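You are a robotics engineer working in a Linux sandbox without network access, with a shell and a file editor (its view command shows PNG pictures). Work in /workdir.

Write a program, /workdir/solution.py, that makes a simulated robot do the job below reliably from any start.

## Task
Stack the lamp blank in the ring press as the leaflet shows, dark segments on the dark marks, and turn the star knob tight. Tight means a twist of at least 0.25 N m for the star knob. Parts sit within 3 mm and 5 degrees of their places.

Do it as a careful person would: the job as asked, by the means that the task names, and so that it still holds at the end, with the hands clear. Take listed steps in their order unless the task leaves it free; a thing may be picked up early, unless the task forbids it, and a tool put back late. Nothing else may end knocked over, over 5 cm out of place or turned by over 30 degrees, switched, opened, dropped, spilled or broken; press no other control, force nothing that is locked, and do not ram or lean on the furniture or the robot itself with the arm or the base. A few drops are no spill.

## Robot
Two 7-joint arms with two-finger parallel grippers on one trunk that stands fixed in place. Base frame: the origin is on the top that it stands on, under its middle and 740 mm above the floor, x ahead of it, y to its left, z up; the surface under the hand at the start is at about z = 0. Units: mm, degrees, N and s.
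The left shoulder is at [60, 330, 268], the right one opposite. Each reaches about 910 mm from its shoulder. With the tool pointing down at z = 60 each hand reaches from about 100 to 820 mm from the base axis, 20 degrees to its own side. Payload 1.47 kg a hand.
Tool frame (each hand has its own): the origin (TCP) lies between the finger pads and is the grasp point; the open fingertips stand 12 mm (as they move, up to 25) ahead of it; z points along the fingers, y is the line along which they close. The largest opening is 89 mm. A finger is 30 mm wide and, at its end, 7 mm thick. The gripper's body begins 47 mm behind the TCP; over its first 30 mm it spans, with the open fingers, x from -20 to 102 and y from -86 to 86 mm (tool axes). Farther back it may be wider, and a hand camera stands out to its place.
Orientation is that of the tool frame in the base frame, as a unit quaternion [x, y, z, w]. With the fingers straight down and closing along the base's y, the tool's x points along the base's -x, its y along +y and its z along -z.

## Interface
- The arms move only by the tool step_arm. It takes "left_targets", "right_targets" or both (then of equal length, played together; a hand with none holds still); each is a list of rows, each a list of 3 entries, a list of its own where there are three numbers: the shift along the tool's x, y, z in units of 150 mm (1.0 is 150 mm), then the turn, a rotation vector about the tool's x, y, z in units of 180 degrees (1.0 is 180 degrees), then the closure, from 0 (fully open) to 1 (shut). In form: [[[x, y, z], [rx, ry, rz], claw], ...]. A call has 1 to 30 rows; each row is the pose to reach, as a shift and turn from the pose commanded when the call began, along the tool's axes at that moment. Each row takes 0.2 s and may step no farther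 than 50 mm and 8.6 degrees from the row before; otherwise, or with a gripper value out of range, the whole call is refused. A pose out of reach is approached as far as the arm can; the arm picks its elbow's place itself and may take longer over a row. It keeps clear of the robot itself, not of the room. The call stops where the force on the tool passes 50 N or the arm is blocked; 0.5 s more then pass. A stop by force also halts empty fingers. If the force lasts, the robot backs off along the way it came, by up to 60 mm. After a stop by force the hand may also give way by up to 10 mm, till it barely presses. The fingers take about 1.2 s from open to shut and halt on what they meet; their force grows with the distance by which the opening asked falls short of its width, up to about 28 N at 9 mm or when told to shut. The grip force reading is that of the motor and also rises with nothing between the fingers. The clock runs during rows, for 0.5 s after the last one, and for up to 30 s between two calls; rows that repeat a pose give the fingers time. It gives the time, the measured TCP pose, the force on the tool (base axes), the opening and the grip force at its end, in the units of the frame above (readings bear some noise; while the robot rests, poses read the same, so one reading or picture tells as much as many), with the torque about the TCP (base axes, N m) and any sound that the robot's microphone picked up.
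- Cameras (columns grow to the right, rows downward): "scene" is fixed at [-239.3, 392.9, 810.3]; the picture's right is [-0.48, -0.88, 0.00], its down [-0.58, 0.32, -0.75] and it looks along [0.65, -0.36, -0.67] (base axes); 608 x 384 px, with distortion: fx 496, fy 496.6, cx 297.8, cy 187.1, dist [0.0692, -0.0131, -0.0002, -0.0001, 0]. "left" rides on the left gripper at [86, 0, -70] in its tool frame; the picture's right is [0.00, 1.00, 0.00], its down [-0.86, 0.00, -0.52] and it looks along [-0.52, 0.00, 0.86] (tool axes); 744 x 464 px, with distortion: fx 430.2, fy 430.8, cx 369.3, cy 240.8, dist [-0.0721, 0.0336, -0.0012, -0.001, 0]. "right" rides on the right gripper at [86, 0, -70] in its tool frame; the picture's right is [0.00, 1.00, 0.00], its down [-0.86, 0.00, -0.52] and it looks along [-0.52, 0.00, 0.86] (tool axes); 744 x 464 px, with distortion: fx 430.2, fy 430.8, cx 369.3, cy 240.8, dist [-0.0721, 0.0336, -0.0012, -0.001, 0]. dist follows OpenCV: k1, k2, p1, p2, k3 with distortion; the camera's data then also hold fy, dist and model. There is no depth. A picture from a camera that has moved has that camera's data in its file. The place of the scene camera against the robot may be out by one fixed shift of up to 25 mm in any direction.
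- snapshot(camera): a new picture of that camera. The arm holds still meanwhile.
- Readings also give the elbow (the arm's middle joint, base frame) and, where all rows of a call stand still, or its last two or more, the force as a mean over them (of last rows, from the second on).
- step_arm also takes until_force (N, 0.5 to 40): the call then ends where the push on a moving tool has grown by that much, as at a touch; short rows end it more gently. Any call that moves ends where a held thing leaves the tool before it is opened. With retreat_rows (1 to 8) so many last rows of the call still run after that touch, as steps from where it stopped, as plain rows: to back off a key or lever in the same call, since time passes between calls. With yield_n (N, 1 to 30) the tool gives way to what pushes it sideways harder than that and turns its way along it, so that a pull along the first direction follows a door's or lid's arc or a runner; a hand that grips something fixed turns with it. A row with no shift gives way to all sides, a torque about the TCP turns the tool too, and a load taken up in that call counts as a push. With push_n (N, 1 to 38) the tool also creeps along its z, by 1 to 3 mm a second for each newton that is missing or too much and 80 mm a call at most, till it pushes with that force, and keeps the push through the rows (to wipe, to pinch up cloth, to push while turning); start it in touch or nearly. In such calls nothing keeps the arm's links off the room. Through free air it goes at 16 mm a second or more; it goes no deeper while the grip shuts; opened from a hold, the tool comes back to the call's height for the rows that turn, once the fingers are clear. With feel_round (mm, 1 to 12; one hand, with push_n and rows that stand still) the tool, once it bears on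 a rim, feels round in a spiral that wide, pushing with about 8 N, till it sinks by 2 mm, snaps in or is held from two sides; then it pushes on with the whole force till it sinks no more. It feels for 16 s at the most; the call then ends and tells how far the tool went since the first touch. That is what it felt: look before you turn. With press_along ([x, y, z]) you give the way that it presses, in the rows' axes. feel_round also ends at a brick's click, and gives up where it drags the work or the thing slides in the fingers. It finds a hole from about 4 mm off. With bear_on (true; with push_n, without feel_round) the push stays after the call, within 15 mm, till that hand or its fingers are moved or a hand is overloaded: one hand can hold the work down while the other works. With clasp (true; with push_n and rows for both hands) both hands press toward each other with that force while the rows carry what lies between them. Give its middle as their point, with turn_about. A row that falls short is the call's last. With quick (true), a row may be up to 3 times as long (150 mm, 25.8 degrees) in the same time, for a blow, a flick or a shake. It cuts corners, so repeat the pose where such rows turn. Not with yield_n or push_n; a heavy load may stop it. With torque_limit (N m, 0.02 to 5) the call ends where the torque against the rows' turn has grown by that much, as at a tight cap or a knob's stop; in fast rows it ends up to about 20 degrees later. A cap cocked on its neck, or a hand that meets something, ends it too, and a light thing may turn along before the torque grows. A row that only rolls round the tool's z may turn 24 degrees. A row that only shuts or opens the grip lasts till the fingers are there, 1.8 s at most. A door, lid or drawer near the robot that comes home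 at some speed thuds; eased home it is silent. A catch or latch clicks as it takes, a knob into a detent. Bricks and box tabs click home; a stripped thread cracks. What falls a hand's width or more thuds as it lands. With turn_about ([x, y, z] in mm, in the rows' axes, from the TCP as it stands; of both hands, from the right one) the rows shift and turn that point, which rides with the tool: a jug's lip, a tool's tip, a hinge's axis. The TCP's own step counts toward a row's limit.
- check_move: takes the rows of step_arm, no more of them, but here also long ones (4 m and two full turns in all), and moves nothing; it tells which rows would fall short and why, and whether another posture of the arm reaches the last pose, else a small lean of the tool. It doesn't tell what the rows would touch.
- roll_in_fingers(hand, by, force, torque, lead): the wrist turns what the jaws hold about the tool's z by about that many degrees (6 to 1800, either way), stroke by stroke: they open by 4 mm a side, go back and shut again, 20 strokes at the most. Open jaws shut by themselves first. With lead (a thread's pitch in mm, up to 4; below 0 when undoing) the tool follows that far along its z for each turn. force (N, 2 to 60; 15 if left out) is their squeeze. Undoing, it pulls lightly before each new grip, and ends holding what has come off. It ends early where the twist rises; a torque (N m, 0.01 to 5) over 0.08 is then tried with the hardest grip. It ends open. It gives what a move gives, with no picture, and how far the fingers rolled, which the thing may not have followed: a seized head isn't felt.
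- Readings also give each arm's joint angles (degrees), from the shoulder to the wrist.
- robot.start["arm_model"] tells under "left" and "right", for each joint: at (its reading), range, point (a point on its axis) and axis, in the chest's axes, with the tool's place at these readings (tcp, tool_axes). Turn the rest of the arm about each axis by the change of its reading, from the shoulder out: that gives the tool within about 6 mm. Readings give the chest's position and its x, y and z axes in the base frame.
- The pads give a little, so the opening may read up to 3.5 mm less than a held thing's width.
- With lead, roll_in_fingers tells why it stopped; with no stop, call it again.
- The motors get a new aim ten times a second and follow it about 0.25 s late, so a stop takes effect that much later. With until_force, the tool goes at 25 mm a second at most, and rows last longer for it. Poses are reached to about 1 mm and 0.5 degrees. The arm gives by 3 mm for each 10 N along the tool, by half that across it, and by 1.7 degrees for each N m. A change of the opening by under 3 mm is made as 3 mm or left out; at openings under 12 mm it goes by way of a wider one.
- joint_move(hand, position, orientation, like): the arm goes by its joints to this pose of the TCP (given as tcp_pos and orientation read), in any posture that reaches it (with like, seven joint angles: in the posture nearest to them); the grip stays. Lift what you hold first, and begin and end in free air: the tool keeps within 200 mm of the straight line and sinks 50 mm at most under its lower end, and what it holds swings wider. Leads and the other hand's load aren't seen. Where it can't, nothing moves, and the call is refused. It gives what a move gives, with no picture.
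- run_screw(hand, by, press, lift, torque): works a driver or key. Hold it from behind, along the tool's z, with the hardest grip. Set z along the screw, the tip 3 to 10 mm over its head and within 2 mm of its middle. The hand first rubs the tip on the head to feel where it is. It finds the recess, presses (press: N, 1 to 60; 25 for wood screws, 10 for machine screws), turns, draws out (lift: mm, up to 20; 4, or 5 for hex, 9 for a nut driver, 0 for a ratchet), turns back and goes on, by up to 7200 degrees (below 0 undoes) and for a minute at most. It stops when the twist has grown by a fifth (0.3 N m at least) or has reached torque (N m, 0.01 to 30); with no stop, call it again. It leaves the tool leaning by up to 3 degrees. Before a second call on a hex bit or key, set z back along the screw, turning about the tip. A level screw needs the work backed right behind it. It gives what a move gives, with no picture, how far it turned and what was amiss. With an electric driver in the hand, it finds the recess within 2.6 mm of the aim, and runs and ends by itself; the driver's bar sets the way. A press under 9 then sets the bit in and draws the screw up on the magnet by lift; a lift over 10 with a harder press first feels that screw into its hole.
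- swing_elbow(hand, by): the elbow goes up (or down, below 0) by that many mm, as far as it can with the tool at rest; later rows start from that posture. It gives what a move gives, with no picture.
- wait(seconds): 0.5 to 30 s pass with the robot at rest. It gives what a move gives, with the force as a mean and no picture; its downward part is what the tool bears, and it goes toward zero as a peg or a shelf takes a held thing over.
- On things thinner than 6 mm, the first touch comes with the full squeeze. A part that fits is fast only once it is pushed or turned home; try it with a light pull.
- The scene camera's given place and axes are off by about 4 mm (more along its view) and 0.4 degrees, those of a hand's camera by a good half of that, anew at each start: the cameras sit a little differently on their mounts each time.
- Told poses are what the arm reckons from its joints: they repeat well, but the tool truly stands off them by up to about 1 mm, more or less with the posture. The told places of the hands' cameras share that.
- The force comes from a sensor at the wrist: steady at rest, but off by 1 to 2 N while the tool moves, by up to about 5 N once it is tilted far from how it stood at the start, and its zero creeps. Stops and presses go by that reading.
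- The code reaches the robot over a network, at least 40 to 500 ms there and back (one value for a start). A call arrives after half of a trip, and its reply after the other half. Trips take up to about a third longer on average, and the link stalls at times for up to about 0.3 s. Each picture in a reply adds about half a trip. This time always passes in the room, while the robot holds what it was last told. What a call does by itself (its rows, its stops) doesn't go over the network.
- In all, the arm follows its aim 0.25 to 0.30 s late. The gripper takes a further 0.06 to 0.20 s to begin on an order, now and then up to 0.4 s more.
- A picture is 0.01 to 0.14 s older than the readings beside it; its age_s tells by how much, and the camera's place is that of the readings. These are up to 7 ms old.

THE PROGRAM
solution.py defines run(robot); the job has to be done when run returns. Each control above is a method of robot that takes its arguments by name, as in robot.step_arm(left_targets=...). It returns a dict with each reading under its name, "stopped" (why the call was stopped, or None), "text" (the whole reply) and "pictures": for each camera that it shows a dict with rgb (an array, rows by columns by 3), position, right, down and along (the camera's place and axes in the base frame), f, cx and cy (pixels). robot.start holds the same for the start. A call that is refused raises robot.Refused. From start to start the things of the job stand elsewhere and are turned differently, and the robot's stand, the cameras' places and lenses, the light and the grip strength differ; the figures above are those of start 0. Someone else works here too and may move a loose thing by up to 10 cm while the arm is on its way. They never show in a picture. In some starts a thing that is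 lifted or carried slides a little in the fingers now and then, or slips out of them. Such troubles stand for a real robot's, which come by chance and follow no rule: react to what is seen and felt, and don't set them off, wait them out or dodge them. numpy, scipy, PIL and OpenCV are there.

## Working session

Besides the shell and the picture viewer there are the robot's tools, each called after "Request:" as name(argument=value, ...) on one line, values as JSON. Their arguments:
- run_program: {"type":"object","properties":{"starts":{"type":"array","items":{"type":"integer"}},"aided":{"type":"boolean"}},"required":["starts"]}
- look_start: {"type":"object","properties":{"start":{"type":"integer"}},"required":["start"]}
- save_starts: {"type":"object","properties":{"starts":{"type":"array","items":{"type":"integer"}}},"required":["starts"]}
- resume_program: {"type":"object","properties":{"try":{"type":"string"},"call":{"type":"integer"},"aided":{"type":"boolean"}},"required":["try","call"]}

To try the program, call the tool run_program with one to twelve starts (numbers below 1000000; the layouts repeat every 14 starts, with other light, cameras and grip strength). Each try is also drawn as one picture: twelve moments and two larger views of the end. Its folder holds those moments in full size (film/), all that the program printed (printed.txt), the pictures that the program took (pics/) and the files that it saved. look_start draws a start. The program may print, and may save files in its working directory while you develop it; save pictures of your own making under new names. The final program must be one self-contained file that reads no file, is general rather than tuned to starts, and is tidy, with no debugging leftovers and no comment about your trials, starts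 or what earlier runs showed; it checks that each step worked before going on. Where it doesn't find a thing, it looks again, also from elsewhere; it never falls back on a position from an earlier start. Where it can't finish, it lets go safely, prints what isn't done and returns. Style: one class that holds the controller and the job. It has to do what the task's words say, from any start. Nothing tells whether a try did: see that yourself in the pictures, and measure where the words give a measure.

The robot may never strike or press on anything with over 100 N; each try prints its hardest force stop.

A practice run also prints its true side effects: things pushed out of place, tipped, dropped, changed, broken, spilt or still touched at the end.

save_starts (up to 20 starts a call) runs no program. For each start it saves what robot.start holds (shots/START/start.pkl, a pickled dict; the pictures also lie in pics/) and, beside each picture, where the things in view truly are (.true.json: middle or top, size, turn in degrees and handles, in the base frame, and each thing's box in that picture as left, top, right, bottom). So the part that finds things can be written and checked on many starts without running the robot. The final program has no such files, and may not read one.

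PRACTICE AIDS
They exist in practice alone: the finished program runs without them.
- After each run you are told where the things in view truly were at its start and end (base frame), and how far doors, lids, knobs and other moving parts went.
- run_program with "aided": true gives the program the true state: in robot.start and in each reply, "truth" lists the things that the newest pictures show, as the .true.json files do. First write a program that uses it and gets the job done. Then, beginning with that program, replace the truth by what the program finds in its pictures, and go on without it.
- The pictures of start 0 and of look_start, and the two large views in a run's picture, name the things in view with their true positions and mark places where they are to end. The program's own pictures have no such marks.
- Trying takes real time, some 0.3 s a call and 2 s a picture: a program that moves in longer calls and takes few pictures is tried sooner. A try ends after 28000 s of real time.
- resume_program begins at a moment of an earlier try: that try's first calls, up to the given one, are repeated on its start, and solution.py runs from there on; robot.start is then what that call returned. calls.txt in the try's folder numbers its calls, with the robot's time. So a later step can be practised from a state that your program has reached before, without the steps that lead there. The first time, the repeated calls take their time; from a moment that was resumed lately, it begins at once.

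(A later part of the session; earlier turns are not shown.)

```bash
cd /workdir && cat src/a_geo.py
```

```text
"""Stacks the lamp blank in the ring press and turns the star knob tight.

Lengths are in mm, angles in degrees, forces in N; a pose is a 4 x 4 matrix in the base frame.
"""
from itertools import islice
from types import SimpleNamespace as Record

import cv2
import numpy as np
from scipy.spatial.transform import Rotation

# ---------------------------------------------------------------- the press and the parts

PLATE_HALF, PLATE_TOP, FENCE_TOP, ROD_RADIUS, ROD_TOP = (115.0, 105.0), 18.0, 25.3, 5.0, 160.5
HUB_APOTHEM, FENCE_INNER, FENCE_OUTER, SLOT_RADIUS = 44.0, 76.0, 88.0, 60.0
TAN_OCTANT = np.tan(np.pi / 8)
HOLE_RADIUS = 5.4

# Colours are ranges of brightness (the table's is 1), of red over green and of green over blue.
DARK_WOOD, PALE_WOOD = ((0.08, 1.25), (0.065, 0.24), (0.02, 0.28)), ((0.7, 2.6), (-0.01, 0.1), (0.05, 0.26))
KINDS = {
    'dark segment': Record(width=30.0, height=26.0, colour=DARK_WOOD),
    'pale segment': Record(width=30.0, height=26.0, colour=PALE_WOOD),
    'shoulder disc': Record(width=53.0, height=36.0, colour=((0.1, 1.4), (0.13, 0.33), (0.09, 0.36))),
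    'large ring': Record(width=58.0, height=20.0, colour=PALE_WOOD),
    'middle ring': Record(width=50.0, height=20.0, colour=((0.2, 1.4), (0.21, 0.5), (0.0, 0.22))),
    'small ring': Record(width=42.0, height=20.0, colour=DARK_WOOD),
    'washer': Record(width=36.0, height=9.0, colour=((0.3, 3.0), (-0.08, 0.08), (-0.08, 0.15))),
    'star knob': Record(width=56.0, height=30.0, colour=((0.0, 1.2), (-0.06, 0.1), (-0.06, 0.14))),
}
ORDER = ['dark segment'] * 4 + ['pale segment'] * 4 + list(KINDS)[2:]
WOODEN = list(KINDS)[:6]
DISC_RADIUS, DISC_PLATE = 78.0, 16.0
KNOB_TIP, KNOB_VALLEY, KNOB_HUB, KNOB_NECK = 27.5, 19.0, 11.0, 15.0
THREAD_PITCH = 1.5
CARD_WIDTH, CARD_FACE, CARD_FOOT, CARD_FOLD = 420.0, 290.0, 193.0, 60.0

# ---------------------------------------------------------------- the robot

HANDS = ('left', 'right')
SHOULDER = {'left': np.array([60.0, 330.0, 268.0]), 'right': np.array([60.0, -330.0, 268.0])}
JOINT_SIGN = {'left': np.array([-1, 1, -1, 1, -1, 1, -1.0]), 'right': np.ones(7)}
JOINT_RANGE = np.array([[-175, 175], [-116, 118], [-175, 175], [-3, 181], [-175, 175], [-95, 178], [-175, 175.0]])
UPPER_ARM, FOREARM, HAND = np.array([52.5, 0, 293]), np.array([-77.5, 0, 342.5]), np.array([-76, 0, 246.8])
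FULL_OPENING = 89.0
CAMERA_PLACE, CAMERA_AXIS = np.array([85.7, 0, -70.3]), np.array([-0.52, 0, 0.854])

# Balls that cover the left arm: link, centre in the link's axes, radius. The right arm is its mirror image.
ARM_BALLS = np.array([
    (0, 0, 0, -215, 58), (0, 0, 0, -150, 55), (0, 0, 0, -80, 55), (0, 0, 0, 0, 56), (0, 0, -45, 0, 54),
    (1, 0, -82, 0, 60), (1, 0, -84, 55, 54), (1, 0, -82, 105, 54), (1, 0, -45, 105, 52), (1, 0, 0, 105, 56),
    (1, 0, 0, 165, 50), (2, -52, 0, -85, 48), (2, -42, -5, -42, 50), (2, 0, 0, 0, 50), (3, 0, 62, 0, 54),
    (3, -40, 68, 45, 46), (3, -77, 60, 92, 52), (3, -77, 0, 95, 50), (3, -77, 0, 150, 46), (4, 0, 0, -150, 46),
    (4, 0, 25, -100, 42), (4, 0, 50, -52, 38), (4, 0, 48, 0, 44), (5, 0, 0, 0, 44), (5, -40, 0, 5, 48),
    (5, -76, 0, 0, 50), (5, -76, 0, 50, 44), (5, -76, 0, 90, 42)], float)
BALL_LINK = ARM_BALLS[:, 0].astype(int)


# ---------------------------------------------------------------- geometry

def turn(axis, angle):
    """Rotation matrices about axis 0, 1 or 2 for any array of angles."""
    angle = np.radians(angle)
    i, j = (axis + 1) % 3, (axis + 2) % 3
    out = np.zeros(np.shape(angle) + (3, 3))
    out[..., axis, axis] = 1
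    out[..., i, i] = out[..., j, j] = np.cos(angle)
    out[..., j, i] = np.sin(angle)
    out[..., i, j] = -out[..., j, i]
    return out


def wrap(angle, period=360.0):
    return (angle + period / 2) % period - period / 2


def norm(vectors):
    return np.sqrt((np.asarray(vectors) ** 2).sum(-1))


def pose(place=(0, 0, 0), axes=np.eye(3)):
    out = np.eye(4)
    out[:3, :3], out[:3, 3] = axes, place
    return out


def flat_pose(x, y, yaw=0.0, z=0.0):
    return pose((x, y, z), turn(2, yaw))


def twist_pose(six):
    return pose(six[:3], Rotation.from_rotvec(six[3:], degrees=True).as_matrix())


def levelled(frame):
    return flat_pose(*frame[:2, 3], yaw_of(frame), frame[2, 3])


def inverse(frame):
    return pose(-frame[:3, 3] @ frame[:3, :3], frame[:3, :3].T)


def carry(frame, points):
    return np.asarray(points, float) @ frame[:3, :3].T + frame[:3, 3]


def shifted(frame, by):
    return pose(frame[:3, 3] + by, frame[:3, :3])


def raised(frame, by):
    return shifted(frame, (0, 0, by))


def yaw_of(frame):
    return np.degrees(np.arctan2(frame[1, 0], frame[0, 0]))


def tilt_of(frame):
    return np.degrees(np.arccos(np.clip(frame[2, 2], -1, 1)))


def turn_between(one, other):
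    return np.degrees(np.arccos(np.clip(((one[:3, :3] * other[:3, :3]).sum() - 1) / 2, -1, 1)))


def moved_by(one, other):
    """How far a part's rim moves from one pose to another."""
    corners = box_corners((-20, -20, 0), (20, 20, 25))
    return norm(carry(one, corners) - carry(other, corners)).max()


def apart(one, other):
    """Distance of two poses as seen from above."""
    return norm(one[:2, 3] - other[:2, 3])


def tool_axes(yaw, lean=0.0):
    """Fingers down; a positive lean tips the hand toward yaw, which brings its camera over the fingertips."""
    return turn(2, yaw) @ np.diag([-1.0, 1.0, -1.0]) @ turn(1, lean)


def circle(radius, count=24):
    angle = np.arange(count) * 2 * np.pi / count
    return np.stack([np.cos(angle), np.sin(angle)], 1) * np.reshape(radius, (-1, 1))


def oblong(half_x, half_y):
    return np.array([(-1, -1), (1, -1), (1, 1), (-1, 1.0)]) * (half_x, half_y)


def octagon(apothem):
    return circle(apothem / np.cos(np.pi / 8), 8) @ turn(2, 22.5)[:2, :2].T


def trapezium(inner, outer, inset=0.0):
    near, far = inner * TAN_OCTANT - inset, outer * TAN_OCTANT - inset
    return np.array([(inner, -near), (outer, -far), (outer, far), (inner, near)])


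def at_height(outline, z):
    return np.c_[outline, np.full(len(outline), z)]


def prisms(kind):
    """A part's shape from its foot up, as (outline, bottom, top). A segment's x points away from the rod."""
    size = KINDS[kind]
    if 'segment' in kind:
        return [(trapezium(45, 75) - (SLOT_RADIUS, 0), 0, size.height)]
    if kind == 'shoulder disc':
        return [(circle(DISC_RADIUS, 48), 0, DISC_PLATE), (circle(size.width / 2, 36), DISC_PLATE, size.height)]
    if kind == 'star knob':
        lobes = np.tile([KNOB_TIP, KNOB_TIP - 1.2, KNOB_VALLEY + 1, KNOB_VALLEY, KNOB_VALLEY + 1, KNOB_TIP - 1.2], 6)
        return [(circle(KNOB_HUB), 0, KNOB_NECK), (circle(lobes, 36), KNOB_NECK, size.height)]
    return [(circle(size.width / 2, 36), 0, size.height)]


def box_corners(low, high):
    return np.array([(x, y, z) for x in (low[0], high[0]) for y in (low[1], high[1]) for z in (low[2], high[2])], float)


# ---------------------------------------------------------------- kinematics

def link_frames(hand, joints):
    """Origins and axes of the seven links; the last is the tool frame."""
    angles = np.asarray(joints, float) * JOINT_SIGN[hand] + (0, 0, 0, 0, 0, 0, 180)
    axes = [turn(2, angles[..., 0])]
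    for k in range(1, 7):
        axes.append(axes[-1] @ turn(2 - k % 2, angles[..., k]))
    shoulder = SHOULDER[hand] + 0 * angles[..., :3]
    elbow = shoulder + axes[2] @ UPPER_ARM
    wrist = elbow + axes[3] @ FOREARM
    tcp = wrist + axes[5] @ HAND
    return np.stack([shoulder, shoulder, elbow, elbow, wrist, wrist, tcp], -2), np.stack(axes, -3)


def tool_pose(hand, joints):
    origins, axes = link_frames(hand, joints)
    return pose(origins[6], axes[6])


def postures(hand, tool, rolls=np.arange(-168, 169, 3.0), margin=6.0):
    """All sets of joint angles that reach a tool pose, for the given values of the last joint."""
    t7 = rolls * JOINT_SIGN[hand][6]
    r6 = tool[:3, :3] @ turn(2, -t7 - 180)
    back = np.einsum('nij,ni->nj', r6, SHOULDER[hand] - tool[:3, 3] + r6 @ HAND)
    upper, fore = norm(UPPER_ARM), norm(FOREARM)
    cosine = (norm(back) ** 2 - upper ** 2 - fore ** 2) / (2 * upper * fore)
    t7, r6, back, cosine = (a[np.abs(cosine) < 1] for a in (t7, r6, back, cosine))
    t4 = np.degrees(np.arccos(cosine) + np.arctan2(UPPER_ARM[0], UPPER_ARM[2]) - np.arctan2(FOREARM[0], FOREARM[2]))
    chord = -(FOREARM + turn(1, -t4) @ UPPER_ARM)
    cosine = chord[:, 2] / np.hypot(back[:, 0], back[:, 2])
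    t7, r6, back, t4, chord, cosine = (np.concatenate([a[np.abs(cosine) < 1]] * 2)
                                       for a in (t7, r6, back, t4, chord, cosine))
    t6 = np.degrees(np.arccos(cosine) * np.repeat([1, -1], len(t7) // 2) - np.arctan2(back[:, 0], back[:, 2]))
    t6 = wrap(t6 - 40) + 40
    back = np.einsum('nij,nj->ni', turn(1, t6), back)
    t5 = wrap(np.degrees(np.arctan2(0, chord[:, 0]) - np.arctan2(back[:, 1], back[:, 0])))
    r3 = r6 @ turn(1, -t6) @ turn(2, -t5) @ turn(1, -t4)
    t1 = np.degrees(np.arctan2(r3[:, 1, 2], r3[:, 0, 2]))
    t2 = np.degrees(np.arccos(np.clip(r3[:, 2, 2], -1, 1)))
    t3 = np.degrees(np.arctan2(r3[:, 2, 1], -r3[:, 2, 0]))
    joints = np.vstack([np.c_[t1, t2, t3, t4, t5, t6, t7],
                        np.c_[wrap(t1 + 180), -t2, wrap(t3 + 180), t4, t5, t6, t7]]) * JOINT_SIGN[hand]
    return joints[((joints > JOINT_RANGE[:, 0] + margin) & (joints < JOINT_RANGE[:, 1] - margin)).all(1)]


def fingertip(opening):
    """How far the fingertips stand ahead of the TCP."""
    return -30 + np.sqrt(55 ** 2 - (opening / 2 - 9) ** 2)


def finger_boxes(opening):
    """The two fingers and their linkages as boxes (low corner, high corner) in tool axes."""
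    tip, inner = fingertip(opening), opening / 2
    boxes = []
    for half, near, far, back, front in ((15, 0, 7, 11, 0), (15, 0, 14, 41, 11), (9, 2, 28, 56, 38), (8, 8, 42, 68, 52),
                                         (8, 16, 55 - 0.13 * opening, 86, 66)):
        for side in (1, -1):
            low, high = sorted((side * (inner + near), side * (inner + far)))
            boxes.append(((-half, low, tip - back), (half, high, tip - front)))
    return boxes


BODY_BOXES = [((-20, -52, -80), (27, 52, -47)), ((-56, -30, -120), (-20, 30, -80)), ((-32, -50, -150), (36, 50, -80)),
              ((72, -14, -98), (106, 14, -68)), ((36, -12, -128), (76, 12, -92))]


def arm_balls(hand, joints):
    origins, axes = link_frames(hand, joints)
    local = ARM_BALLS[:, 1:4] * (1, 1 if hand == 'left' else -1, 1)
    return origins[..., BALL_LINK, :] + np.einsum('...nij,nj->...ni', axes[..., BALL_LINK, :, :], local)


# ---------------------------------------------------------------- obstacles

def solid(frame, half, radius=0.0):
    """A box whose upright edges are rounded; with no width, a cylinder of that radius."""
    return Record(frame=frame, half=np.array(half, float), radius=radius)


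def post(x, y, radius, top, bottom=0.0):
    return solid(flat_pose(x, y, z=(top + bottom) / 2), (0, 0, (top - bottom) / 2), radius)


def gap_to(body, points):
    """Signed distance of points from a solid."""
    beyond = np.abs((points - body.frame[:3, 3]) @ body.frame[:3, :3]) - body.half
    x, y, z = beyond[..., 0], beyond[..., 1], beyond[..., 2]
    side = np.hypot(np.maximum(x, 0), np.maximum(y, 0)) + np.minimum(np.maximum(x, y), 0) - body.radius
    return np.hypot(np.maximum(side, 0), np.maximum(z, 0)) + np.minimum(np.maximum(side, z), 0)


def solid_corners(body):
    rim = np.vstack([circle(body.radius, 12) + body.half[:2] * (i, j) for i in (1, -1) for j in (1, -1)])
    return carry(body.frame, np.vstack([at_height(rim, body.half[2]), at_height(rim, -body.half[2])]))


def part_solids(kind, frame):
    if 'segment' in kind:
        return [solid(frame @ pose((0, 0, 13)), (15, 31, 13))]
    return [solid(frame @ pose((0, 0, (top + bottom) / 2)), (0, 0, (top - bottom) / 2), norm(outline).max())
            for outline, bottom, top in prisms(kind)]


def press_solids(frame):
    x, y = frame[:2, 3]
    return [solid(raised(frame, PLATE_TOP / 2), (*PLATE_HALF, PLATE_TOP / 2)),
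            post(x, y, FENCE_OUTER + 7, FENCE_TOP), post(x, y, ROD_RADIUS, ROD_TOP)]


def card_solids(frame):
    """The leaflet: a foot along its -x from the fold, which is its y axis, and a face that leans over the foot."""
    face = frame @ pose((0, 0, 7), turn(1, CARD_FOLD))
    return [solid(face @ pose((-CARD_FACE / 2, 0, 0)), (CARD_FACE / 2, CARD_WIDTH / 2, 3)),
            solid(frame @ pose((-CARD_FOOT / 2, 0, 1)), (CARD_FOOT / 2, CARD_WIDTH / 2, 2))]


TRUNK = [post(0, 0, 46, 48), solid(pose((-10, 0, 78)), (82, 31, 34)),
         solid(pose((-77.5, 0, 410), turn(1, -14.5)), (0, 0, 335), 23), solid(pose((-170, 0, 800)), (80, 80, 80))]
PEDESTALS = {hand: [post(*SHOULDER[hand][:2], 65, 14), post(*SHOULDER[hand][:2], 49, 210),
                    solid(flat_pose(*SHOULDER[hand][:2] - (70, 0), z=35), (30, 25, 25))] for hand in HANDS}
# The robot keeps its hands 20 mm off a hull round each pedestal.
HULLS = [post(*SHOULDER[hand][:2], radius + 17.5, top + 12) for hand in HANDS for radius, top in ((61, 77), (49.5, 210))]
```

```bash
cd /workdir && cat src/b_vis.py src/c_fit.py
```

```text
# ---------------------------------------------------------------- pictures

def make_view(picture, hand, tool):
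    """A hand camera's picture with the camera's lens and its told pose, tied to the pose of the tool."""
    left, _, right = np.linalg.svd(np.array([picture['right'], picture['down'], picture['along']], float).T)
    told = pose(carry(tool, CAMERA_PLACE), left @ right)
    rgb = cv2.GaussianBlur(picture['rgb'].astype(np.float32), (0, 0), 0.7)
    return Record(hand=hand, tool=tool, told=told, frame=told, rgb=rgb, clear=np.ones(rgb.shape[:2], np.uint8),
                  lens=np.array([picture['f'], picture['fy']]), centre=np.array([picture['cx'], picture['cy']]),
                  dist=np.array(picture['dist'], float))


def project(view, points):
    """Pixels of points; what is behind the camera or far off its axis lands far outside the picture."""
    local = (np.asarray(points, float) - view.frame[:3, 3]) @ view.frame[:3, :3]
    depth = np.maximum(local[..., 2], 1e-3)
    x, y = local[..., 0] / depth, local[..., 1] / depth
    squared = x * x + y * y
    k1, k2, p1, p2 = view.dist[:4]
    capped = np.minimum(squared, 1.5)
    gain = 1 + k1 * capped + k2 * capped ** 2
    bent = np.stack([x * gain + (2 * p1 * x * y + p2 * (squared + 2 * x * x)) * (squared < 1.5),
                     y * gain + (p1 * (squared + 2 * y * y) + 2 * p2 * x * y) * (squared < 1.5)], -1)
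    return np.clip(bent * view.lens + view.centre, -2e4, 2e4)


def on_level(view, pixels, z):
    """Where the rays of pixels meet the level z."""
    matrix = np.array([[view.lens[0], 0, view.centre[0]], [0, view.lens[1], view.centre[1]], [0, 0, 1]])
    flat = cv2.undistortPoints(np.asarray(pixels, float).reshape(-1, 1, 2), matrix, view.dist).reshape(-1, 2)
    rays = at_height(flat, 1.0) @ view.frame[:3, :3].T
    return view.frame[:3, 3] + rays * (z - view.frame[2, 3]) / np.minimum(rays[:, 2:], -1e-3)


def sample(image, pixels):
    """Image values at pixels of shape (..., 2), zero outside."""
    grid = np.asarray(pixels, np.float32)
    grid = grid.reshape(-1, grid.shape[-2], 2)
    return cv2.remap(image, grid[..., 0], grid[..., 1], cv2.INTER_LINEAR).reshape(np.shape(pixels)[:-1] + image.shape[2:])


def level_grid(frame, half, step, z):
    """A square of points round a flat pose; columns run along its x and rows along its y."""
    line = np.arange(-round(half / step), round(half / step) + 1) * step
    x, y = np.meshgrid(line, line)
    return carry(frame, np.stack([x, y, np.full_like(x, z - frame[2, 3])], -1))


def blank_out(view, mask, corners, rim=0):
    """Clears the outline of a convex body from a mask."""
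    corners = corners[(corners - view.frame[:3, 3]) @ view.frame[:3, 2] > 10]
    if len(corners) > 2:
        hull = cv2.convexHull(project(view, corners).astype(np.int32))
        cv2.fillConvexPoly(mask, hull, 0)
        if rim:
            cv2.polylines(mask, [hull], True, 0, 2 * rim)


def mask_without(view, bodies, rim=2):
    mask = view.clear.copy()
    for body in bodies:
        for piece in split_lengthwise(body):
            blank_out(view, mask, solid_corners(piece), rim)
    return mask


def split_lengthwise(body):
    """Cuts a long solid into pieces, so that those behind a camera can be left out."""
    axis = int(np.argmax(body.half))
    count, along = int(np.ceil(max(body.half[axis], 1) / 60)), np.eye(3)[axis]
    half = body.half * (1 - along * (1 - 1 / count))
    return [solid(body.frame @ pose(along * half * (2 * k + 1 - count)), half, body.radius) for k in range(count)]


def hide_robot(view, joints, tools, openings):
    """Takes the arms, the grippers and the trunk out of a view's mask."""
    ball = np.vstack([at_height(circle(np.cos(a), 10), np.sin(a)) for a in np.radians([-70, -35, 0, 35, 70])])
    view.clear = mask_without(view, TRUNK + PEDESTALS['left'] + PEDESTALS['right'], 4)
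    for hand in HANDS:
        own = hand == view.hand
        for centre, radius, link in zip(arm_balls(hand, joints[hand]), ARM_BALLS[:, 4], BALL_LINK):
            if not (own and link == 5):
                blank_out(view, view.clear, centre + ball * (radius + 4))
        for box in finger_boxes(openings[hand]) + ([] if own else BODY_BOXES):
            blank_out(view, view.clear, carry(tools[hand], box_corners(*box)), 4)
    view.clear[[0, 1, -2, -1]] = view.clear[:, [0, 1, -2, -1]] = 0


def table_grey(views):
    """The commonest colour in a camera's pictures, which is the table's."""
    colours = np.log(np.vstack([view.rgb[::6, ::6][view.clear[::6, ::6] > 0] for view in views]) + 1)
    spread = np.c_[colours[:, 0] - colours[:, 1], colours[:, 2] - colours[:, 1], colours[:, 1] / 6] / 0.03
    seeds = spread[::len(spread) // 150]
    middle = seeds[np.argmax([(norm(spread - seed) < 1).sum() for seed in seeds])]
    for _ in range(5):
        near = norm(spread - middle) < 1.5
        middle = spread[near].mean(0)
    return np.exp(colours[near].mean(0)).astype(np.float32)


def tones(rgb):
    """Brightness and warmth (red over blue) of balanced colours."""
    return rgb.mean(-1), (rgb[..., 0] - rgb[..., 2]) / (rgb[..., 0] + rgb[..., 2] + 0.08)


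def ramp(values, low, high):
    return np.clip((values - low) / (high - low), 0, 1)


def mosaic(views, images, masks, points):
    """The mean of the views' images at points, and the number of views that show each."""
    total = count = 0
    for view, image, mask in zip(views, images, masks):
        pixels = project(view, points)
        seen = sample(mask, pixels).astype(np.float32)
        total, count = total + (sample(image, pixels).T * seen.T).T, count + seen
    return (total.T / np.maximum(count, 1).T).T, count


# ---------------------------------------------------------------- fitting shapes to the edges in pictures

def edges_of(outline, z, spacing, contrast=(0, 0, 0), side=0):
    """Points along a counter-clockwise outline, as rows of place, direction, outward normal, contrast and side.

    The contrast is the colour inside less that outside, zero where it is unknown. The side tells when the edge is
    used: 1 where the wall under it faces the camera, -1 where it faces away, 0 always.
    """
    rows = []
    for start, end in zip(outline, np.roll(outline, -1, 0)):
        length = norm(end - start)
        count, (x, y) = max(1, int(length / spacing)), (end - start) / length
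        rows += [(*(start + (end - start) * (k + 1) / (count + 1)), z, x, y, 0, y, -x, 0, *contrast, side)
                 for k in range(count)]
    return np.array(rows)


def carry_edges(frame, edges):
    axes = frame[:3, :3].T
    return np.c_[carry(frame, edges[:, :3]), edges[:, 3:6] @ axes, edges[:, 6:9] @ axes, edges[:, 9:]]


def press_edges():
    marks = [edges_of(trapezium(47, 73, 2) @ turn(2, 90 * k)[:2, :2].T, PLATE_TOP, 3, (-0.6, -0.6, -0.5)) for k in range(4)]
    marks = np.vstack(marks)
    marks = marks[np.abs((marks[:, :2] * marks[:, 3:5]).sum(1)) > 0.9 * norm(marks[:, :2])]
    pale = (-0.2, 0.1, 0.97)
    return np.vstack([marks, edges_of(octagon(HUB_APOTHEM), FENCE_TOP, 4, pale, -1),
                      edges_of(octagon(FENCE_INNER)[::-1], FENCE_TOP, 6, pale, -1),
                      edges_of(octagon(FENCE_OUTER), FENCE_TOP, 6, pale, -1),
                      edges_of(oblong(*PLATE_HALF), PLATE_TOP, 8, (0.8, 0.4, -0.45), -1)])


def finger_edges(opening):
    """The tips of the pads and of the fingers, in tool axes."""
    tip, dark = fingertip(opening), (-0.58, -0.58, -0.58)
    rows = [(x, side * opening / 2, tip - 2.6, 1, 0, 0, 0, -side, 0, *dark, 0) for side in (1, -1) for x in range(-11, 12, 2)]
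    rows += [(15, side * (opening / 2 + y), tip - 1.5, 0, 1, 0, 0, 0, 1, *dark, 0) for side in (1, -1) for y in np.linspace(3, 6, 8)]
    return np.array(rows)


def part_edges(kind):
    """The upper edges of a part, and the lower ones where their walls show."""
    rows = []
    for outline, bottom, top in prisms(kind)[-1:] if kind == 'star knob' else prisms(kind):
        rows += [edges_of(outline, top, 2.5), edges_of(outline, bottom, 5, side=1)]
    if 'segment' not in kind:
        rows.append(edges_of(circle(7 if kind == 'star knob' else HOLE_RADIUS, 20), KINDS[kind].height, 2.5))
    return np.vstack(rows)


def edge_offsets(view, mask, frame, edges, reach, faint=False):
    """Looks for each edge point within reach pixels. Gives the points found, the change of their picture's
    place per mm of shift, and how many pixels off they were seen; also how many points were looked for."""
    points, along, outward, contrast, side = np.split(carry_edges(frame, edges), (3, 6, 9, 12), 1)
    sight = view.frame[:3, 3] - points
    facing = (sight * outward).sum(1) / norm(sight)
    pixels = project(view, points)
    slope = np.stack([project(view, points + step) - pixels for step in np.eye(3) * 0.1], -1) / 0.1
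    normal = np.einsum('nij,nj->ni', slope, along)[:, ::-1] * (1, -1)
    normal *= np.sign(np.einsum('ni,nij,nj->n', normal, slope, outward))[:, None] / (norm(normal)[:, None] + 1e-9)
    steps = np.arange(-reach - 1.5, reach + 1.51, 0.5)
    trace = pixels[:, None] + normal[:, None] * steps[:, None]
    used = (sample(mask, trace).min(1) > 0) & np.choose(side[:, 0].astype(int) + 1, [facing < 0.02, True, facing > 0.15])
    if not used.any():
        return np.zeros((0, 3)), np.zeros((0, 3)), np.zeros(0), 0
    profile, contrast = sample(view.rgb, trace[used]), contrast[used]
    drop = (profile[:, :-4] - profile[:, 4:]) / np.sqrt(profile.mean((1, 2), keepdims=True) + 0.05)
    strength = np.where(contrast.any(1)[:, None], np.einsum('nsc,nc->ns', drop, contrast), norm(drop))
    middle, steps = strength[:, 1:-1], steps[3:-3]
    peaks = (middle >= strength[:, :-2]) & (middle >= strength[:, 2:]) & (middle > (0.02 if faint else 0.07))
    best = (peaks * np.sqrt(np.abs(middle)) * np.exp(-0.7 * (steps / reach) ** 2)).argmax(1)
    rows = np.arange(len(best))
    before, peak, after = (strength[rows, best + k] for k in range(3))
    offset = steps[best] + 0.25 * (before - after) / np.minimum(before - 2 * peak + after, -1e-6)
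    found = peaks[rows, best]
    return points[used][found], np.einsum('ni,nij->nj', normal, slope)[used][found], offset[found], int(used.sum())


def motion_rows(frame, points, slopes):
    """Pixels per mm and per degree of a motion of the points along and about a frame's axes."""
    return np.c_[slopes @ frame[:3, :3], np.radians(np.cross(points - frame[:3, 3], slopes)) @ frame[:3, :3]]


def robust_step(rows, offsets, so_far, spread, scale):
    """Least squares that distrusts large offsets and keeps the whole change near zero by its spread."""
    step, pull = np.zeros(len(spread)), 1 / np.asarray(spread, float) ** 2
    for softness in (3, 2, 1, 1):
        weight = 1 / (1 + ((offsets - rows @ step) / (scale * softness)) ** 2) ** 2
        step = np.linalg.solve((rows.T * weight) @ rows + np.diag(pull), (rows.T * weight) @ offsets - pull * so_far)
    return step


# How far a thing may be off along and about its axes.
ON_TABLE = (8, 8, 1e-3, 1e-3, 1e-3, 15)
ON_TABLE_NEAR = (3, 3, 1, 1e-3, 1e-3, 1)
HELD_FAST, HELD_LOOSELY = (1, 0.7, 1, 0.02, 0.1, 0.02), (3, 0.7, 3, 0.02, 3, 0.02)


def fit_edges(views, masks, edges, frame, spread=ON_TABLE, reaches=(6, 4, 3, 2, 2), faint=False):
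    """Moves a shape onto its edges. Gives its pose, the share of its edge points that agree and their number."""
    change, agreeing, sought = np.zeros(6), 0, 0
    for reach in reaches:
        moved = frame @ twist_pose(change)
        found = [edge_offsets(view, mask, moved, edges, reach, faint) for view, mask in zip(views, masks)]
        points, slopes, offsets = (np.concatenate([item[k] for item in found]) for k in range(3))
        rows = motion_rows(moved, points, slopes)
        step = robust_step(rows, offsets, change, spread, 0.5 + 0.25 * reach)
        change += step
        agreeing, sought = int((np.abs(offsets - rows @ step) < 1.2).sum()), sum(item[3] for item in found)
    return frame @ twist_pose(change), agreeing / max(sought, 1), agreeing


def fit_mounts(views, masks, press, opening):
    """Fits the press and the two cameras' mounts to the press and the fingertips in all views together.
    Each view may see the press shifted a little."""
    edges, tips = press_edges(), finger_edges(opening)
    spread = np.r_[ON_TABLE_NEAR, np.tile([1.0, 1.0, 1.0, 0.1, 0.1, 0.1], 2), np.full(3 * len(views), 0.12)]
    change = np.zeros(len(spread))
    for reach, near_reach in ((7, 20), (6, 12), (4, 7), (3, 4), (2, 3), (2, 2)):
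        moved, blocks, all_offsets = press @ twist_pose(change[:6]), [], []
        for k, (view, mask) in enumerate(zip(views, masks)):
            mount, own = slice(6, 12) if view.hand == 'left' else slice(12, 18), slice(18 + 3 * k, 21 + 3 * k)
            view.frame = view.told @ twist_pose(change[mount])
            for movable, (points, slopes, offsets, _) in enumerate((
                    edge_offsets(view, np.ones_like(mask), view.tool, tips, near_reach),
                    edge_offsets(view, mask, shifted(moved, change[own]), edges, reach))):
                block = np.zeros((len(offsets), len(change)))
                block[:, :6], block[:, own] = movable * motion_rows(moved, points, slopes), movable * slopes
                block[:, mount] = -motion_rows(view.frame, points, slopes)
                blocks.append(block)
                all_offsets.append(offsets)
        change += robust_step(np.vstack(blocks), np.concatenate(all_offsets), change, spread, 0.5 + 0.25 * near_reach)
    return press @ twist_pose(change[:6]), {'left': change[6:12], 'right': change[12:18]}


def find_press(views):
    """The press as the best match of its top in the views' common picture of that level, or None."""
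    step, origin = 3.0, flat_pose(250, 0)
    points = level_grid(origin, 810, step, PLATE_TOP)
    picture, count = mosaic(views, [view.rgb for view in views], [view.clear for view in views], points)
    picture = np.where(count[..., None] > 0, picture, 1).astype(np.float32)
    best = (0.45, None)
    for yaw in range(-90, 90, 5):
        top = np.ones((91, 91, 3), np.float32)
        wood, plastic, mark = (1.5, 1.3, 0.8), (1.45, 1.4, 1.3), (0.5, 0.42, 0.36)
        layers = [(oblong(*PLATE_HALF), 0, wood), (octagon(FENCE_OUTER), 0, plastic),
                  (octagon(FENCE_INNER), 0, wood), (octagon(HUB_APOTHEM), 0, plastic)]
        layers += [(trapezium(47, 73, 2), 90 * k, mark) for k in range(4)]
        for outline, angle, colour in layers:
            corners = outline @ turn(2, yaw + angle)[:2, :2].T / step + 45
            cv2.fillPoly(top, [np.round(corners * 16).astype(np.int32)], colour, shift=4)
        _, score, _, (column, row) = cv2.minMaxLoc(cv2.matchTemplate(picture, top, cv2.TM_CCOEFF_NORMED))
        if score > best[0]:
            best = (score, flat_pose(*points[row + 45, column + 45, :2], yaw))
    return best[1]
```

```bash
cd /workdir && cat src/d_find.py
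```

```text
# ---------------------------------------------------------------- finding things

def paper_image(view):
    """Rises from the table, the floor and the walls to the leaflet's paper; its print is mostly closed over."""
    bright, warm = tones(cv2.blur(view.rgb, (3, 3)))
    paper = np.log(bright + 0.1) + 3 * np.minimum(warm, 0.12 - warm)
    return cv2.GaussianBlur(cv2.morphologyEx(paper, cv2.MORPH_CLOSE, np.ones((9, 9), np.uint8)), (0, 0), 3)


def card_edges(panels, spacing):
    """The outlines of the leaflet's face and, for two panels, of its foot, less the fold between them."""
    edges = []
    for panel in card_solids(np.eye(4))[:panels]:
        rows = edges_of(oblong(*panel.half[:2]), 0, spacing, (0, 0.3, 0.9))
        edges.append(carry_edges(panel.frame, rows[(rows[:, 4] < 0.5) | (panels == 1)]))
    return np.vstack(edges)


def find_card(views, masks):
    """The leaflet's pose, standing on its foot or pitched like a tent; None if it isn't seen."""
    images = [paper_image(view) for view in views]
    masks = [cv2.erode(mask, np.ones((15, 15), np.uint8)) for mask in masks]
    step, rim, half, origin, slopes, guesses = 8.0, 46, 776.0, flat_pose(250, 0), {}, []
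    for pitch, panels in ((0.0, 1), (258.0, 2)):
        rest, edges = pose(axes=turn(1, pitch)), card_edges(panels, 30)
        rest = raised(rest, 7 - carry(rest, edges[:, :3])[:, 2].min())
        points = carry(rest, edges[:, :3])
        inward = np.where(np.abs(edges[:, 4:5]) > 0.5, (1, 0, 0), (0, 1, 0)) * np.sign(points.mean(0) - points)
        for z in set(points[:, 2].round()):
            grid, total, count = level_grid(origin, half + rim * step, step, z), 0, 0
            for view, image, mask in zip(views, images, masks):
                pixels = project(view, grid)
                slope, seen = np.array(np.gradient(sample(image, pixels))[::-1]), sample(mask, pixels).astype(np.float32)
                total, count = total + seen * slope / (np.hypot(*slope) + 0.05), count + seen
            slopes[z] = total / (count + 0.5)
        size, scores = round(2 * half / step) + 1, []
        for yaw in range(0, 360, 3):
            total = np.zeros((size, size), np.float32)
            for (x, y, z), (dx, dy, _) in zip(points @ turn(2, yaw).T, (inward @ turn(2, yaw).T).astype(np.float32)):
                row, column = round(y / step) + rim, round(x / step) + rim
                slope = slopes[z.round()][:, row:row + size, column:column + size]
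                total += dx * slope[0] + dy * slope[1]
            _, score, _, (column, row) = cv2.minMaxLoc(total / len(points))
            scores.append((score, origin @ flat_pose(column * step - half, row * step - half, yaw) @ rest))
        guesses += sorted(scores, key=lambda item: -item[0])[:3]
    fits = [(score, *refit_card(views, masks, guess, (12, 9, 6, 4, 3, 2, 2))) for score, guess in guesses]
    _, frame, share, count = max(fits, key=lambda fit: fit[0] * fit[2] * fit[3] / (fit[3] + 40))
    return frame if share > 0.5 and count > 50 else None


def refit_card(views, masks, frame, reaches):
    """Moves the leaflet onto its edges; only where it stands on its foot is it taken to lie flat."""
    if tilt_of(frame) < 3:
        return fit_edges(views, masks, card_edges(1, 8), frame, ON_TABLE, reaches)
    return fit_edges(views, masks, card_edges(2, 8), frame, (8, 8, 8, 1, 2, 4), reaches)


def find_table(views, masks, press):
    """For each of the press's four sides, how far off the table ends and whether a wall may stand there."""
    images, step, sides = [tones(view.rgb)[1] for view in views], 3.0, []
    distances = np.arange(150, 1100, step)
    for k in range(4):
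        x, y = np.meshgrid(distances, np.arange(-600, 601, 6.0))
        warm, count = mosaic(views, images, masks, carry(press @ flat_pose(0, 0, 90 * k), np.stack([x, y, 0 * x], -1)))
        usable = (count[:, :-6] > 0) & (count[:, 6:] > 0) & (np.abs(warm[:, :-6]) < 0.05)
        rises = (usable & (warm[:, 6:] - warm[:, :-6] > 0.05)).sum(0)
        edges = np.flatnonzero((rises > 0.55 * usable.sum(0)) & (rises >= 10))
        if len(edges):
            index = int(np.mean(edges[edges < edges[0] + 8])) + 3
            band = np.s_[usable[:, index - 3], index + 5:index + 50]
            beyond = warm[band][count[band] > 0]
            sides.append((distances[index], len(beyond) < 400 or np.percentile(beyond, 35) > 0.15))
        else:
            sides.append((distances[np.flatnonzero(usable.sum(0) >= 20).max(initial=0) + 6], True))
    return sides


def side_solids(press, sides):
    """Thick slabs beyond the table's edges: the walls, and where there is none, room for low furniture."""
    return [solid(press @ flat_pose(0, 0, 90 * k) @ pose((distance + (502 if wall else 600), 0, 0)),
                  (500, 3000, 3000 if wall else 100)) for k, (distance, wall) in enumerate(sides)]


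def inside_table(press, sides, points):
    """How far inside the table's edges points lie."""
    local = carry(inverse(press), points)
    return np.min([distance - local @ turn(2, 90 * k)[:, 0] for k, (distance, _) in enumerate(sides)], 0)


def wood_image(view):
    """1 where a view shows wood, 0 where it shows the grey table."""
    bright, warm = tones(view.rgb)
    return ramp(warm + 0.08 * ramp(bright, 1.3, 1.7), 0.07, 0.15)


def stencil(view, kind, frame, step, half):
    """A part's silhouette as a view shows it on the level of its top, on a square grid round the part."""
    out, top, eye = np.zeros((2 * half + 1,) * 2, np.uint8), frame[2, 3] + KINDS[kind].height, view.frame[:3, 3]
    for outline, bottom, upper in prisms(kind):
        rims = [carry(frame, at_height(outline, z)) for z in (bottom, upper)]
        rims = [(eye + (rim - eye) * (top - eye[2]) / (rim[:, 2:] - eye[2]) - frame[:3, 3])[:, :2] for rim in rims]
        for share in np.linspace(0, 1, 5):
            corners = (rims[0] * share + rims[1] * (1 - share)) / step + half
            cv2.fillPoly(out, [np.round(corners * 16).astype(np.int32)], 1, shift=4)
    return out


def match_part(view, image, mask, kind, near, slack):
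    """The best place of a part's silhouette in a view's part image, within slack of a flat pose."""
    size = norm(prisms(kind)[0][0]).max() + 38
    step = size / 45
    centre = flat_pose(*near[:2, 3], z=near[2, 3])
    points = level_grid(centre, size + slack, step, near[2, 3] + KINDS[kind].height)
    pixels = project(view, points)
    patch = (sample(image, pixels) - 0.5) * sample(mask, pixels)
    best = (-1, near)
    for yaw in range(0, 360, 15) if 'segment' in kind else (0,):
        inside = stencil(view, kind, centre @ flat_pose(0, 0, yaw), step, 45)
        around = cv2.dilate(inside, cv2.getStructuringElement(cv2.MORPH_ELLIPSE, (9, 9))) - inside
        rim = inside - cv2.erode(inside, np.ones((7, 7), np.uint8))
        pattern = (inside / inside.sum() + rim / rim.sum()) / 2 - around / around.sum()
        _, score, _, (column, row) = cv2.minMaxLoc(cv2.matchTemplate(patch, pattern.astype(np.float32), cv2.TM_CCORR))
        if score > best[0]:
            best = (score, flat_pose(*points[row + 45, column + 45, :2], yaw, near[2, 3]))
    return best


def top_colour(views, masks, kind, frame):
    """The middle colour of a part's top, or None where no view shows it."""
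    outline, _, top = prisms(kind)[0 if kind == 'shoulder disc' else -1]
    points = carry(frame, np.vstack([at_height(outline * share, top) for share in (0.55, 0.7, 0.8)]))
    colours = np.vstack([sample(view.rgb, project(view, points))[sample(mask, project(view, points)) > 0]
                         for view, mask in zip(views, masks)])
    return np.median(colours, 0) if len(colours) >= len(points) / 2 else None


def colour_fits(kind, colour):
    if colour is None:
        return False
    red, green, blue = colour
    found = (colour.mean(), (red - green) / (red + green + 0.08), (green - blue) / (green + blue + 0.08))
    return all(low <= value <= high for value, (low, high) in zip(found, KINDS[kind].colour))


def footprint(view, z, step):
    """A grid on the level z over what a view shows, as far as that is near enough to be of use."""
    height, width = view.clear.shape
    rim = on_level(view, [(x, y) for x in (0, width / 2, width) for y in (0, height)], z)[:, :2]
    rim = np.clip(rim, view.frame[:2, 3] - 750, view.frame[:2, 3] + 750)
    return level_grid(flat_pose(*(rim.min(0) + rim.max(0)) / 2), np.ptp(rim, axis=0).max() / 2, step, z)


def ring_mean(image, inner, outer, step):
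    line = np.arange(-int(outer / step), int(outer / step) + 1) * step
    radius = np.hypot(*np.meshgrid(line, line))
    ring = ((radius >= inner) & (radius <= outer)).astype(np.float32)
    return cv2.filter2D(image, -1, ring / ring.sum())


def spot_guesses(view, mask, kind, z=0.0):
    """Places of the washer by its dark hole, or of the knob by the orange dot on black."""
    step, points = 2.0, footprint(view, z + KINDS[kind].height, 2.0)
    pixels = project(view, points)
    bright, warm = tones(sample(view.rgb, pixels))
    seen = ring_mean(sample(mask, pixels).astype(np.float32), 0, 12, step) > 0.9
    if kind == 'washer':
        face = ring_mean(bright, 8, 14, step)
        uneven = np.sqrt(np.abs(ring_mean(bright ** 2, 8, 14, step) - face ** 2))
        score = (face - ring_mean(bright, 0, 3, step) - 2 * uneven) / (face + 0.1) * (ring_mean(warm, 8, 14, step) < 0.16)
    else:
        score = 1.5 * (ring_mean(warm, 0, 5, step) - ring_mean(warm, 10, 17, step)) * (ring_mean(bright, 10, 17, step) < 1.2)
    score = (score * seen).astype(np.float32)
    peaks = np.argwhere((score > 0.17) & (score == cv2.dilate(score, np.ones((15, 15), np.uint8))))
    peaks = sorted(peaks, key=lambda peak: -score[tuple(peak)])[:4]
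    return [[(kind, flat_pose(*points[tuple(peak)][:2], yaw, z)) for yaw in ((0,) if kind == 'washer' else (0, 15, 30, 45))]
            for peak in peaks]


def blob_guesses(view, image, mask, kinds):
    """For each patch of wood in a view, the kinds whose colour and silhouette it has, with their places."""
    patches = cv2.morphologyEx((image > 0.5).astype(np.uint8) * mask, cv2.MORPH_OPEN, np.ones((5, 5), np.uint8))
    guesses = []
    for outline in cv2.findContours(patches, cv2.RETR_EXTERNAL, cv2.CHAIN_APPROX_SIMPLE)[0]:
        rim = on_level(view, outline[:, 0], 15)[:, :2].astype(np.float32)
        centre, radius = cv2.minEnclosingCircle(rim)
        if cv2.contourArea(rim) < 600 or radius > 220:
            continue
        matches = []
        for kind in kinds:
            size = norm(prisms(kind)[0][0]).max()
            if radius > 0.7 * size:
                score, frame = match_part(view, image, mask, kind, flat_pose(*centre), abs(radius - size) + 12)
                if score > 0.45 and colour_fits(kind, top_colour([view], [mask], kind, frame)):
                    matches.append((score, kind, frame))
        guesses.append([(kind, frame) for score, kind, frame in matches if score > max(matches)[0] - 0.15])
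    return guesses


def confirm(views, masks, guesses, known=None):
    """The best of some guesses at one thing once they are fitted to all views, or None if none holds.
    Where the thing is known to lie, its colour doesn't count."""
    fits = []
    for kind, frame in guesses:
        near = min(norm(view.frame[:3, 3] - frame[:3, 3]) for view in views) < 280
        frame, share, count = fit_edges(views, masks, part_edges(kind), frame, reaches=(11, 8) * int(near) + (5, 4, 3, 2, 2))
        expected = known is not None and apart(frame, known) < 6
        if share > 0.5 and count > 25 and (expected or colour_fits(kind, top_colour(views, masks, kind, frame))):
            fits.append(Record(kind=kind, frame=frame, share=share, count=count))
    return max(fits, key=lambda fit: fit.share, default=None)


def find_parts(views, masks):
    """All parts that lie flat on the table in the unmasked regions of the views."""
    parts, masks = [], [mask.copy() for mask in masks]
    for view, mask in zip(views, masks):
        image, known = wood_image(view), -1
        while known < len(parts):
            known = len(parts)
            for guesses in (blob_guesses(view, image, mask, WOODEN) + spot_guesses(view, mask, 'washer')
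                            + spot_guesses(view, mask, 'star knob')):
                part = confirm(views, masks, guesses)
                if part and all(apart(part.frame, other.frame) > 28 for other in parts):
                    parts.append(part)
                    blank_part(views, masks, part.kind, part.frame)
    return parts


def blank_part(views, masks, kind, frame, rim=2):
    for view, mask in zip(views, masks):
        for outline, bottom, top in prisms(kind):
            blank_out(view, mask, carry(frame, np.vstack([at_height(outline, bottom), at_height(outline, top)])), rim)


def share_shown(view, mask, kind, frame):
    """How much of a part's top lies in a view's mask."""
    outline, _, top = prisms(kind)[0 if kind == 'shoulder disc' else -1]
    points = np.vstack([at_height(outline * share, top) for share in (0.4, 0.7, 1.0)])
    return (sample(mask, project(view, carry(frame, points))) > 0).mean()


def find_again(view, mask, part):
    """A known part near the place where it was last seen, or None."""
    guesses = [(part.kind, part.frame)]
    if part.kind in WOODEN:
        guesses.append((part.kind, match_part(view, wood_image(view), mask, part.kind, part.frame, 16)[1]))
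    else:
        guesses += [guess for group in spot_guesses(view, mask, part.kind) for guess in group
                    if apart(guess[1], part.frame) < 20]
    return confirm([view], [mask], guesses, part.frame)


def lies_at(view, mask, kind, seat):
    """Whether a view shows a part's top edges where they are when it lies in a seat."""
    outline, _, top = prisms(kind)[-1]
    frame, share, _ = fit_edges([view], [mask], edges_of(outline, top, 2.5), seat, (3, 3, 0.3, 1e-3, 1e-3, 4),
                                (6, 4, 3, 2, 2), faint=True)
    return share > 0.35 and apart(frame, seat) < 3.5


def ridge_images(view):
    """For eight directions in a view, where the colour steps sharply across that direction, even in shadow."""
    logs, ridges = np.log(view.rgb + 0.05), []
    slope_x, slope_y = cv2.Sobel(logs, -1, 1, 0) / 8, cv2.Sobel(logs, -1, 0, 1) / 8
    across, down = np.meshgrid(np.arange(-6, 7), np.arange(-6, 7))
    for x, y in circle(1, 16)[:8]:
        line = np.exp(-((across * x + down * y) / 0.7) ** 2 - ((across * y - down * x) / 4) ** 2)
        step = norm(cv2.filter2D(float(x) * slope_x + float(y) * slope_y, -1, line / line.sum()))
        ridges.append(ramp(step / (cv2.GaussianBlur(step, (0, 0), 2.5) + 0.006), 0.7, 1.35))
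    return np.array(ridges)


def ridge_scores(view, ridges, edges, frames):
    """For each of some poses of a shape, how much of its edges lies on ridges that run the same way."""
    pixels = project(view, np.einsum('fij,nj->fni', frames[:, :3, :3], edges[:, :3]) + frames[:, None, :3, 3])
    middle = frames[len(frames) // 2]
    along = project(view, carry(middle, edges[:, :3] + edges[:, 3:6])) - project(view, carry(middle, edges[:, :3]))
    direction = np.round(np.arctan2(-along[:, 0], along[:, 1]) / (np.pi / 8)).astype(int) % 8
    return sum(sample(ridges[k], pixels[:, direction == k]).sum(1) for k in set(direction)) / len(edges)


def fit_hold(view, kind, in_tool):
    """A held part's pose in tool axes, or None; between the pads it can only have slid and swivelled."""
    outline, _, top = prisms(kind)[-1]
    edges = [edges_of(outline, top, 2.5)]
    if 'segment' not in kind:
        edges += [edges_of(circle(7, 16), top, 3)] if kind == 'star knob' else [
            edges_of(circle(HOLE_RADIUS, 16), z, 3) for z in (0, top)]
    centre = carry(in_tool, (0, 0, top / 2))
    sight = centre - CAMERA_PLACE
    pivot = pose(centre, turn(1, np.degrees(np.arctan2(sight[0], sight[2]))))
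    edges, ridges = carry_edges(inverse(pivot) @ in_tool, np.vstack(edges)), ridge_images(view)
    changes = np.stack(np.meshgrid(np.arange(-12, 12.1, 0.4), np.arange(-8, 18.1, 1), np.arange(-24, 24.1, 3)), -1).reshape(-1, 3)
    frames = np.tile(np.eye(4), (len(changes), 1, 1))
    frames[:, :3, :3], frames[:, 0, 3], frames[:, 2, 3] = turn(1, changes[:, 2]), changes[:, 0], changes[:, 1]
    frames = view.tool @ pivot @ frames
    wide = [cv2.dilate(ridge, np.ones((3, 3), np.uint8)) for ridge in ridges]
    scores = ridge_scores(view, wide, edges, frames) - 0.03 * norm(changes / (3, 6, 8))
    fits = []
    for spread in [HELD_FAST] + [HELD_LOOSELY] * 5:
        index = np.argmin(norm(changes)) if spread is HELD_FAST else np.argmax(scores)
        frame = fit_edges([view], [np.ones_like(view.clear)], edges, frames[index], spread, (4, 3, 2, 2), faint=True)[0]
        change = inverse(view.tool @ pivot) @ frame
        doubt = 0.03 * norm([change[0, 3] / 3, change[2, 3] / 6, tilt_of(change) / 8]) + 0.16 * (spread is HELD_LOOSELY)
        fits.append((ridge_scores(view, ridges, edges, frame[None])[0] - doubt, pivot @ change @ inverse(pivot) @ in_tool))
        if spread is HELD_LOOSELY:
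            scores[norm((changes - changes[index]) / (1, 2.5, 7)) < 1] = -1
    score, frame = max(fits, key=lambda fit: fit[0])
    return frame if score > 0.3 else None


def table_mask(view, mask, press, sides):
    """Limits a mask to the table."""
    height, width = mask.shape
    columns, rows = np.meshgrid(np.arange(2, width, 4), np.arange(2, height, 4))
    points = on_level(view, np.stack([columns, rows], -1), 0)
    inside = (inside_table(press, sides, points) > 12) & (norm(points - view.frame[:3, 3]) < 1000)
    return mask * cv2.resize(inside.reshape(rows.shape).astype(np.uint8), (width, height), interpolation=cv2.INTER_NEAREST)
```

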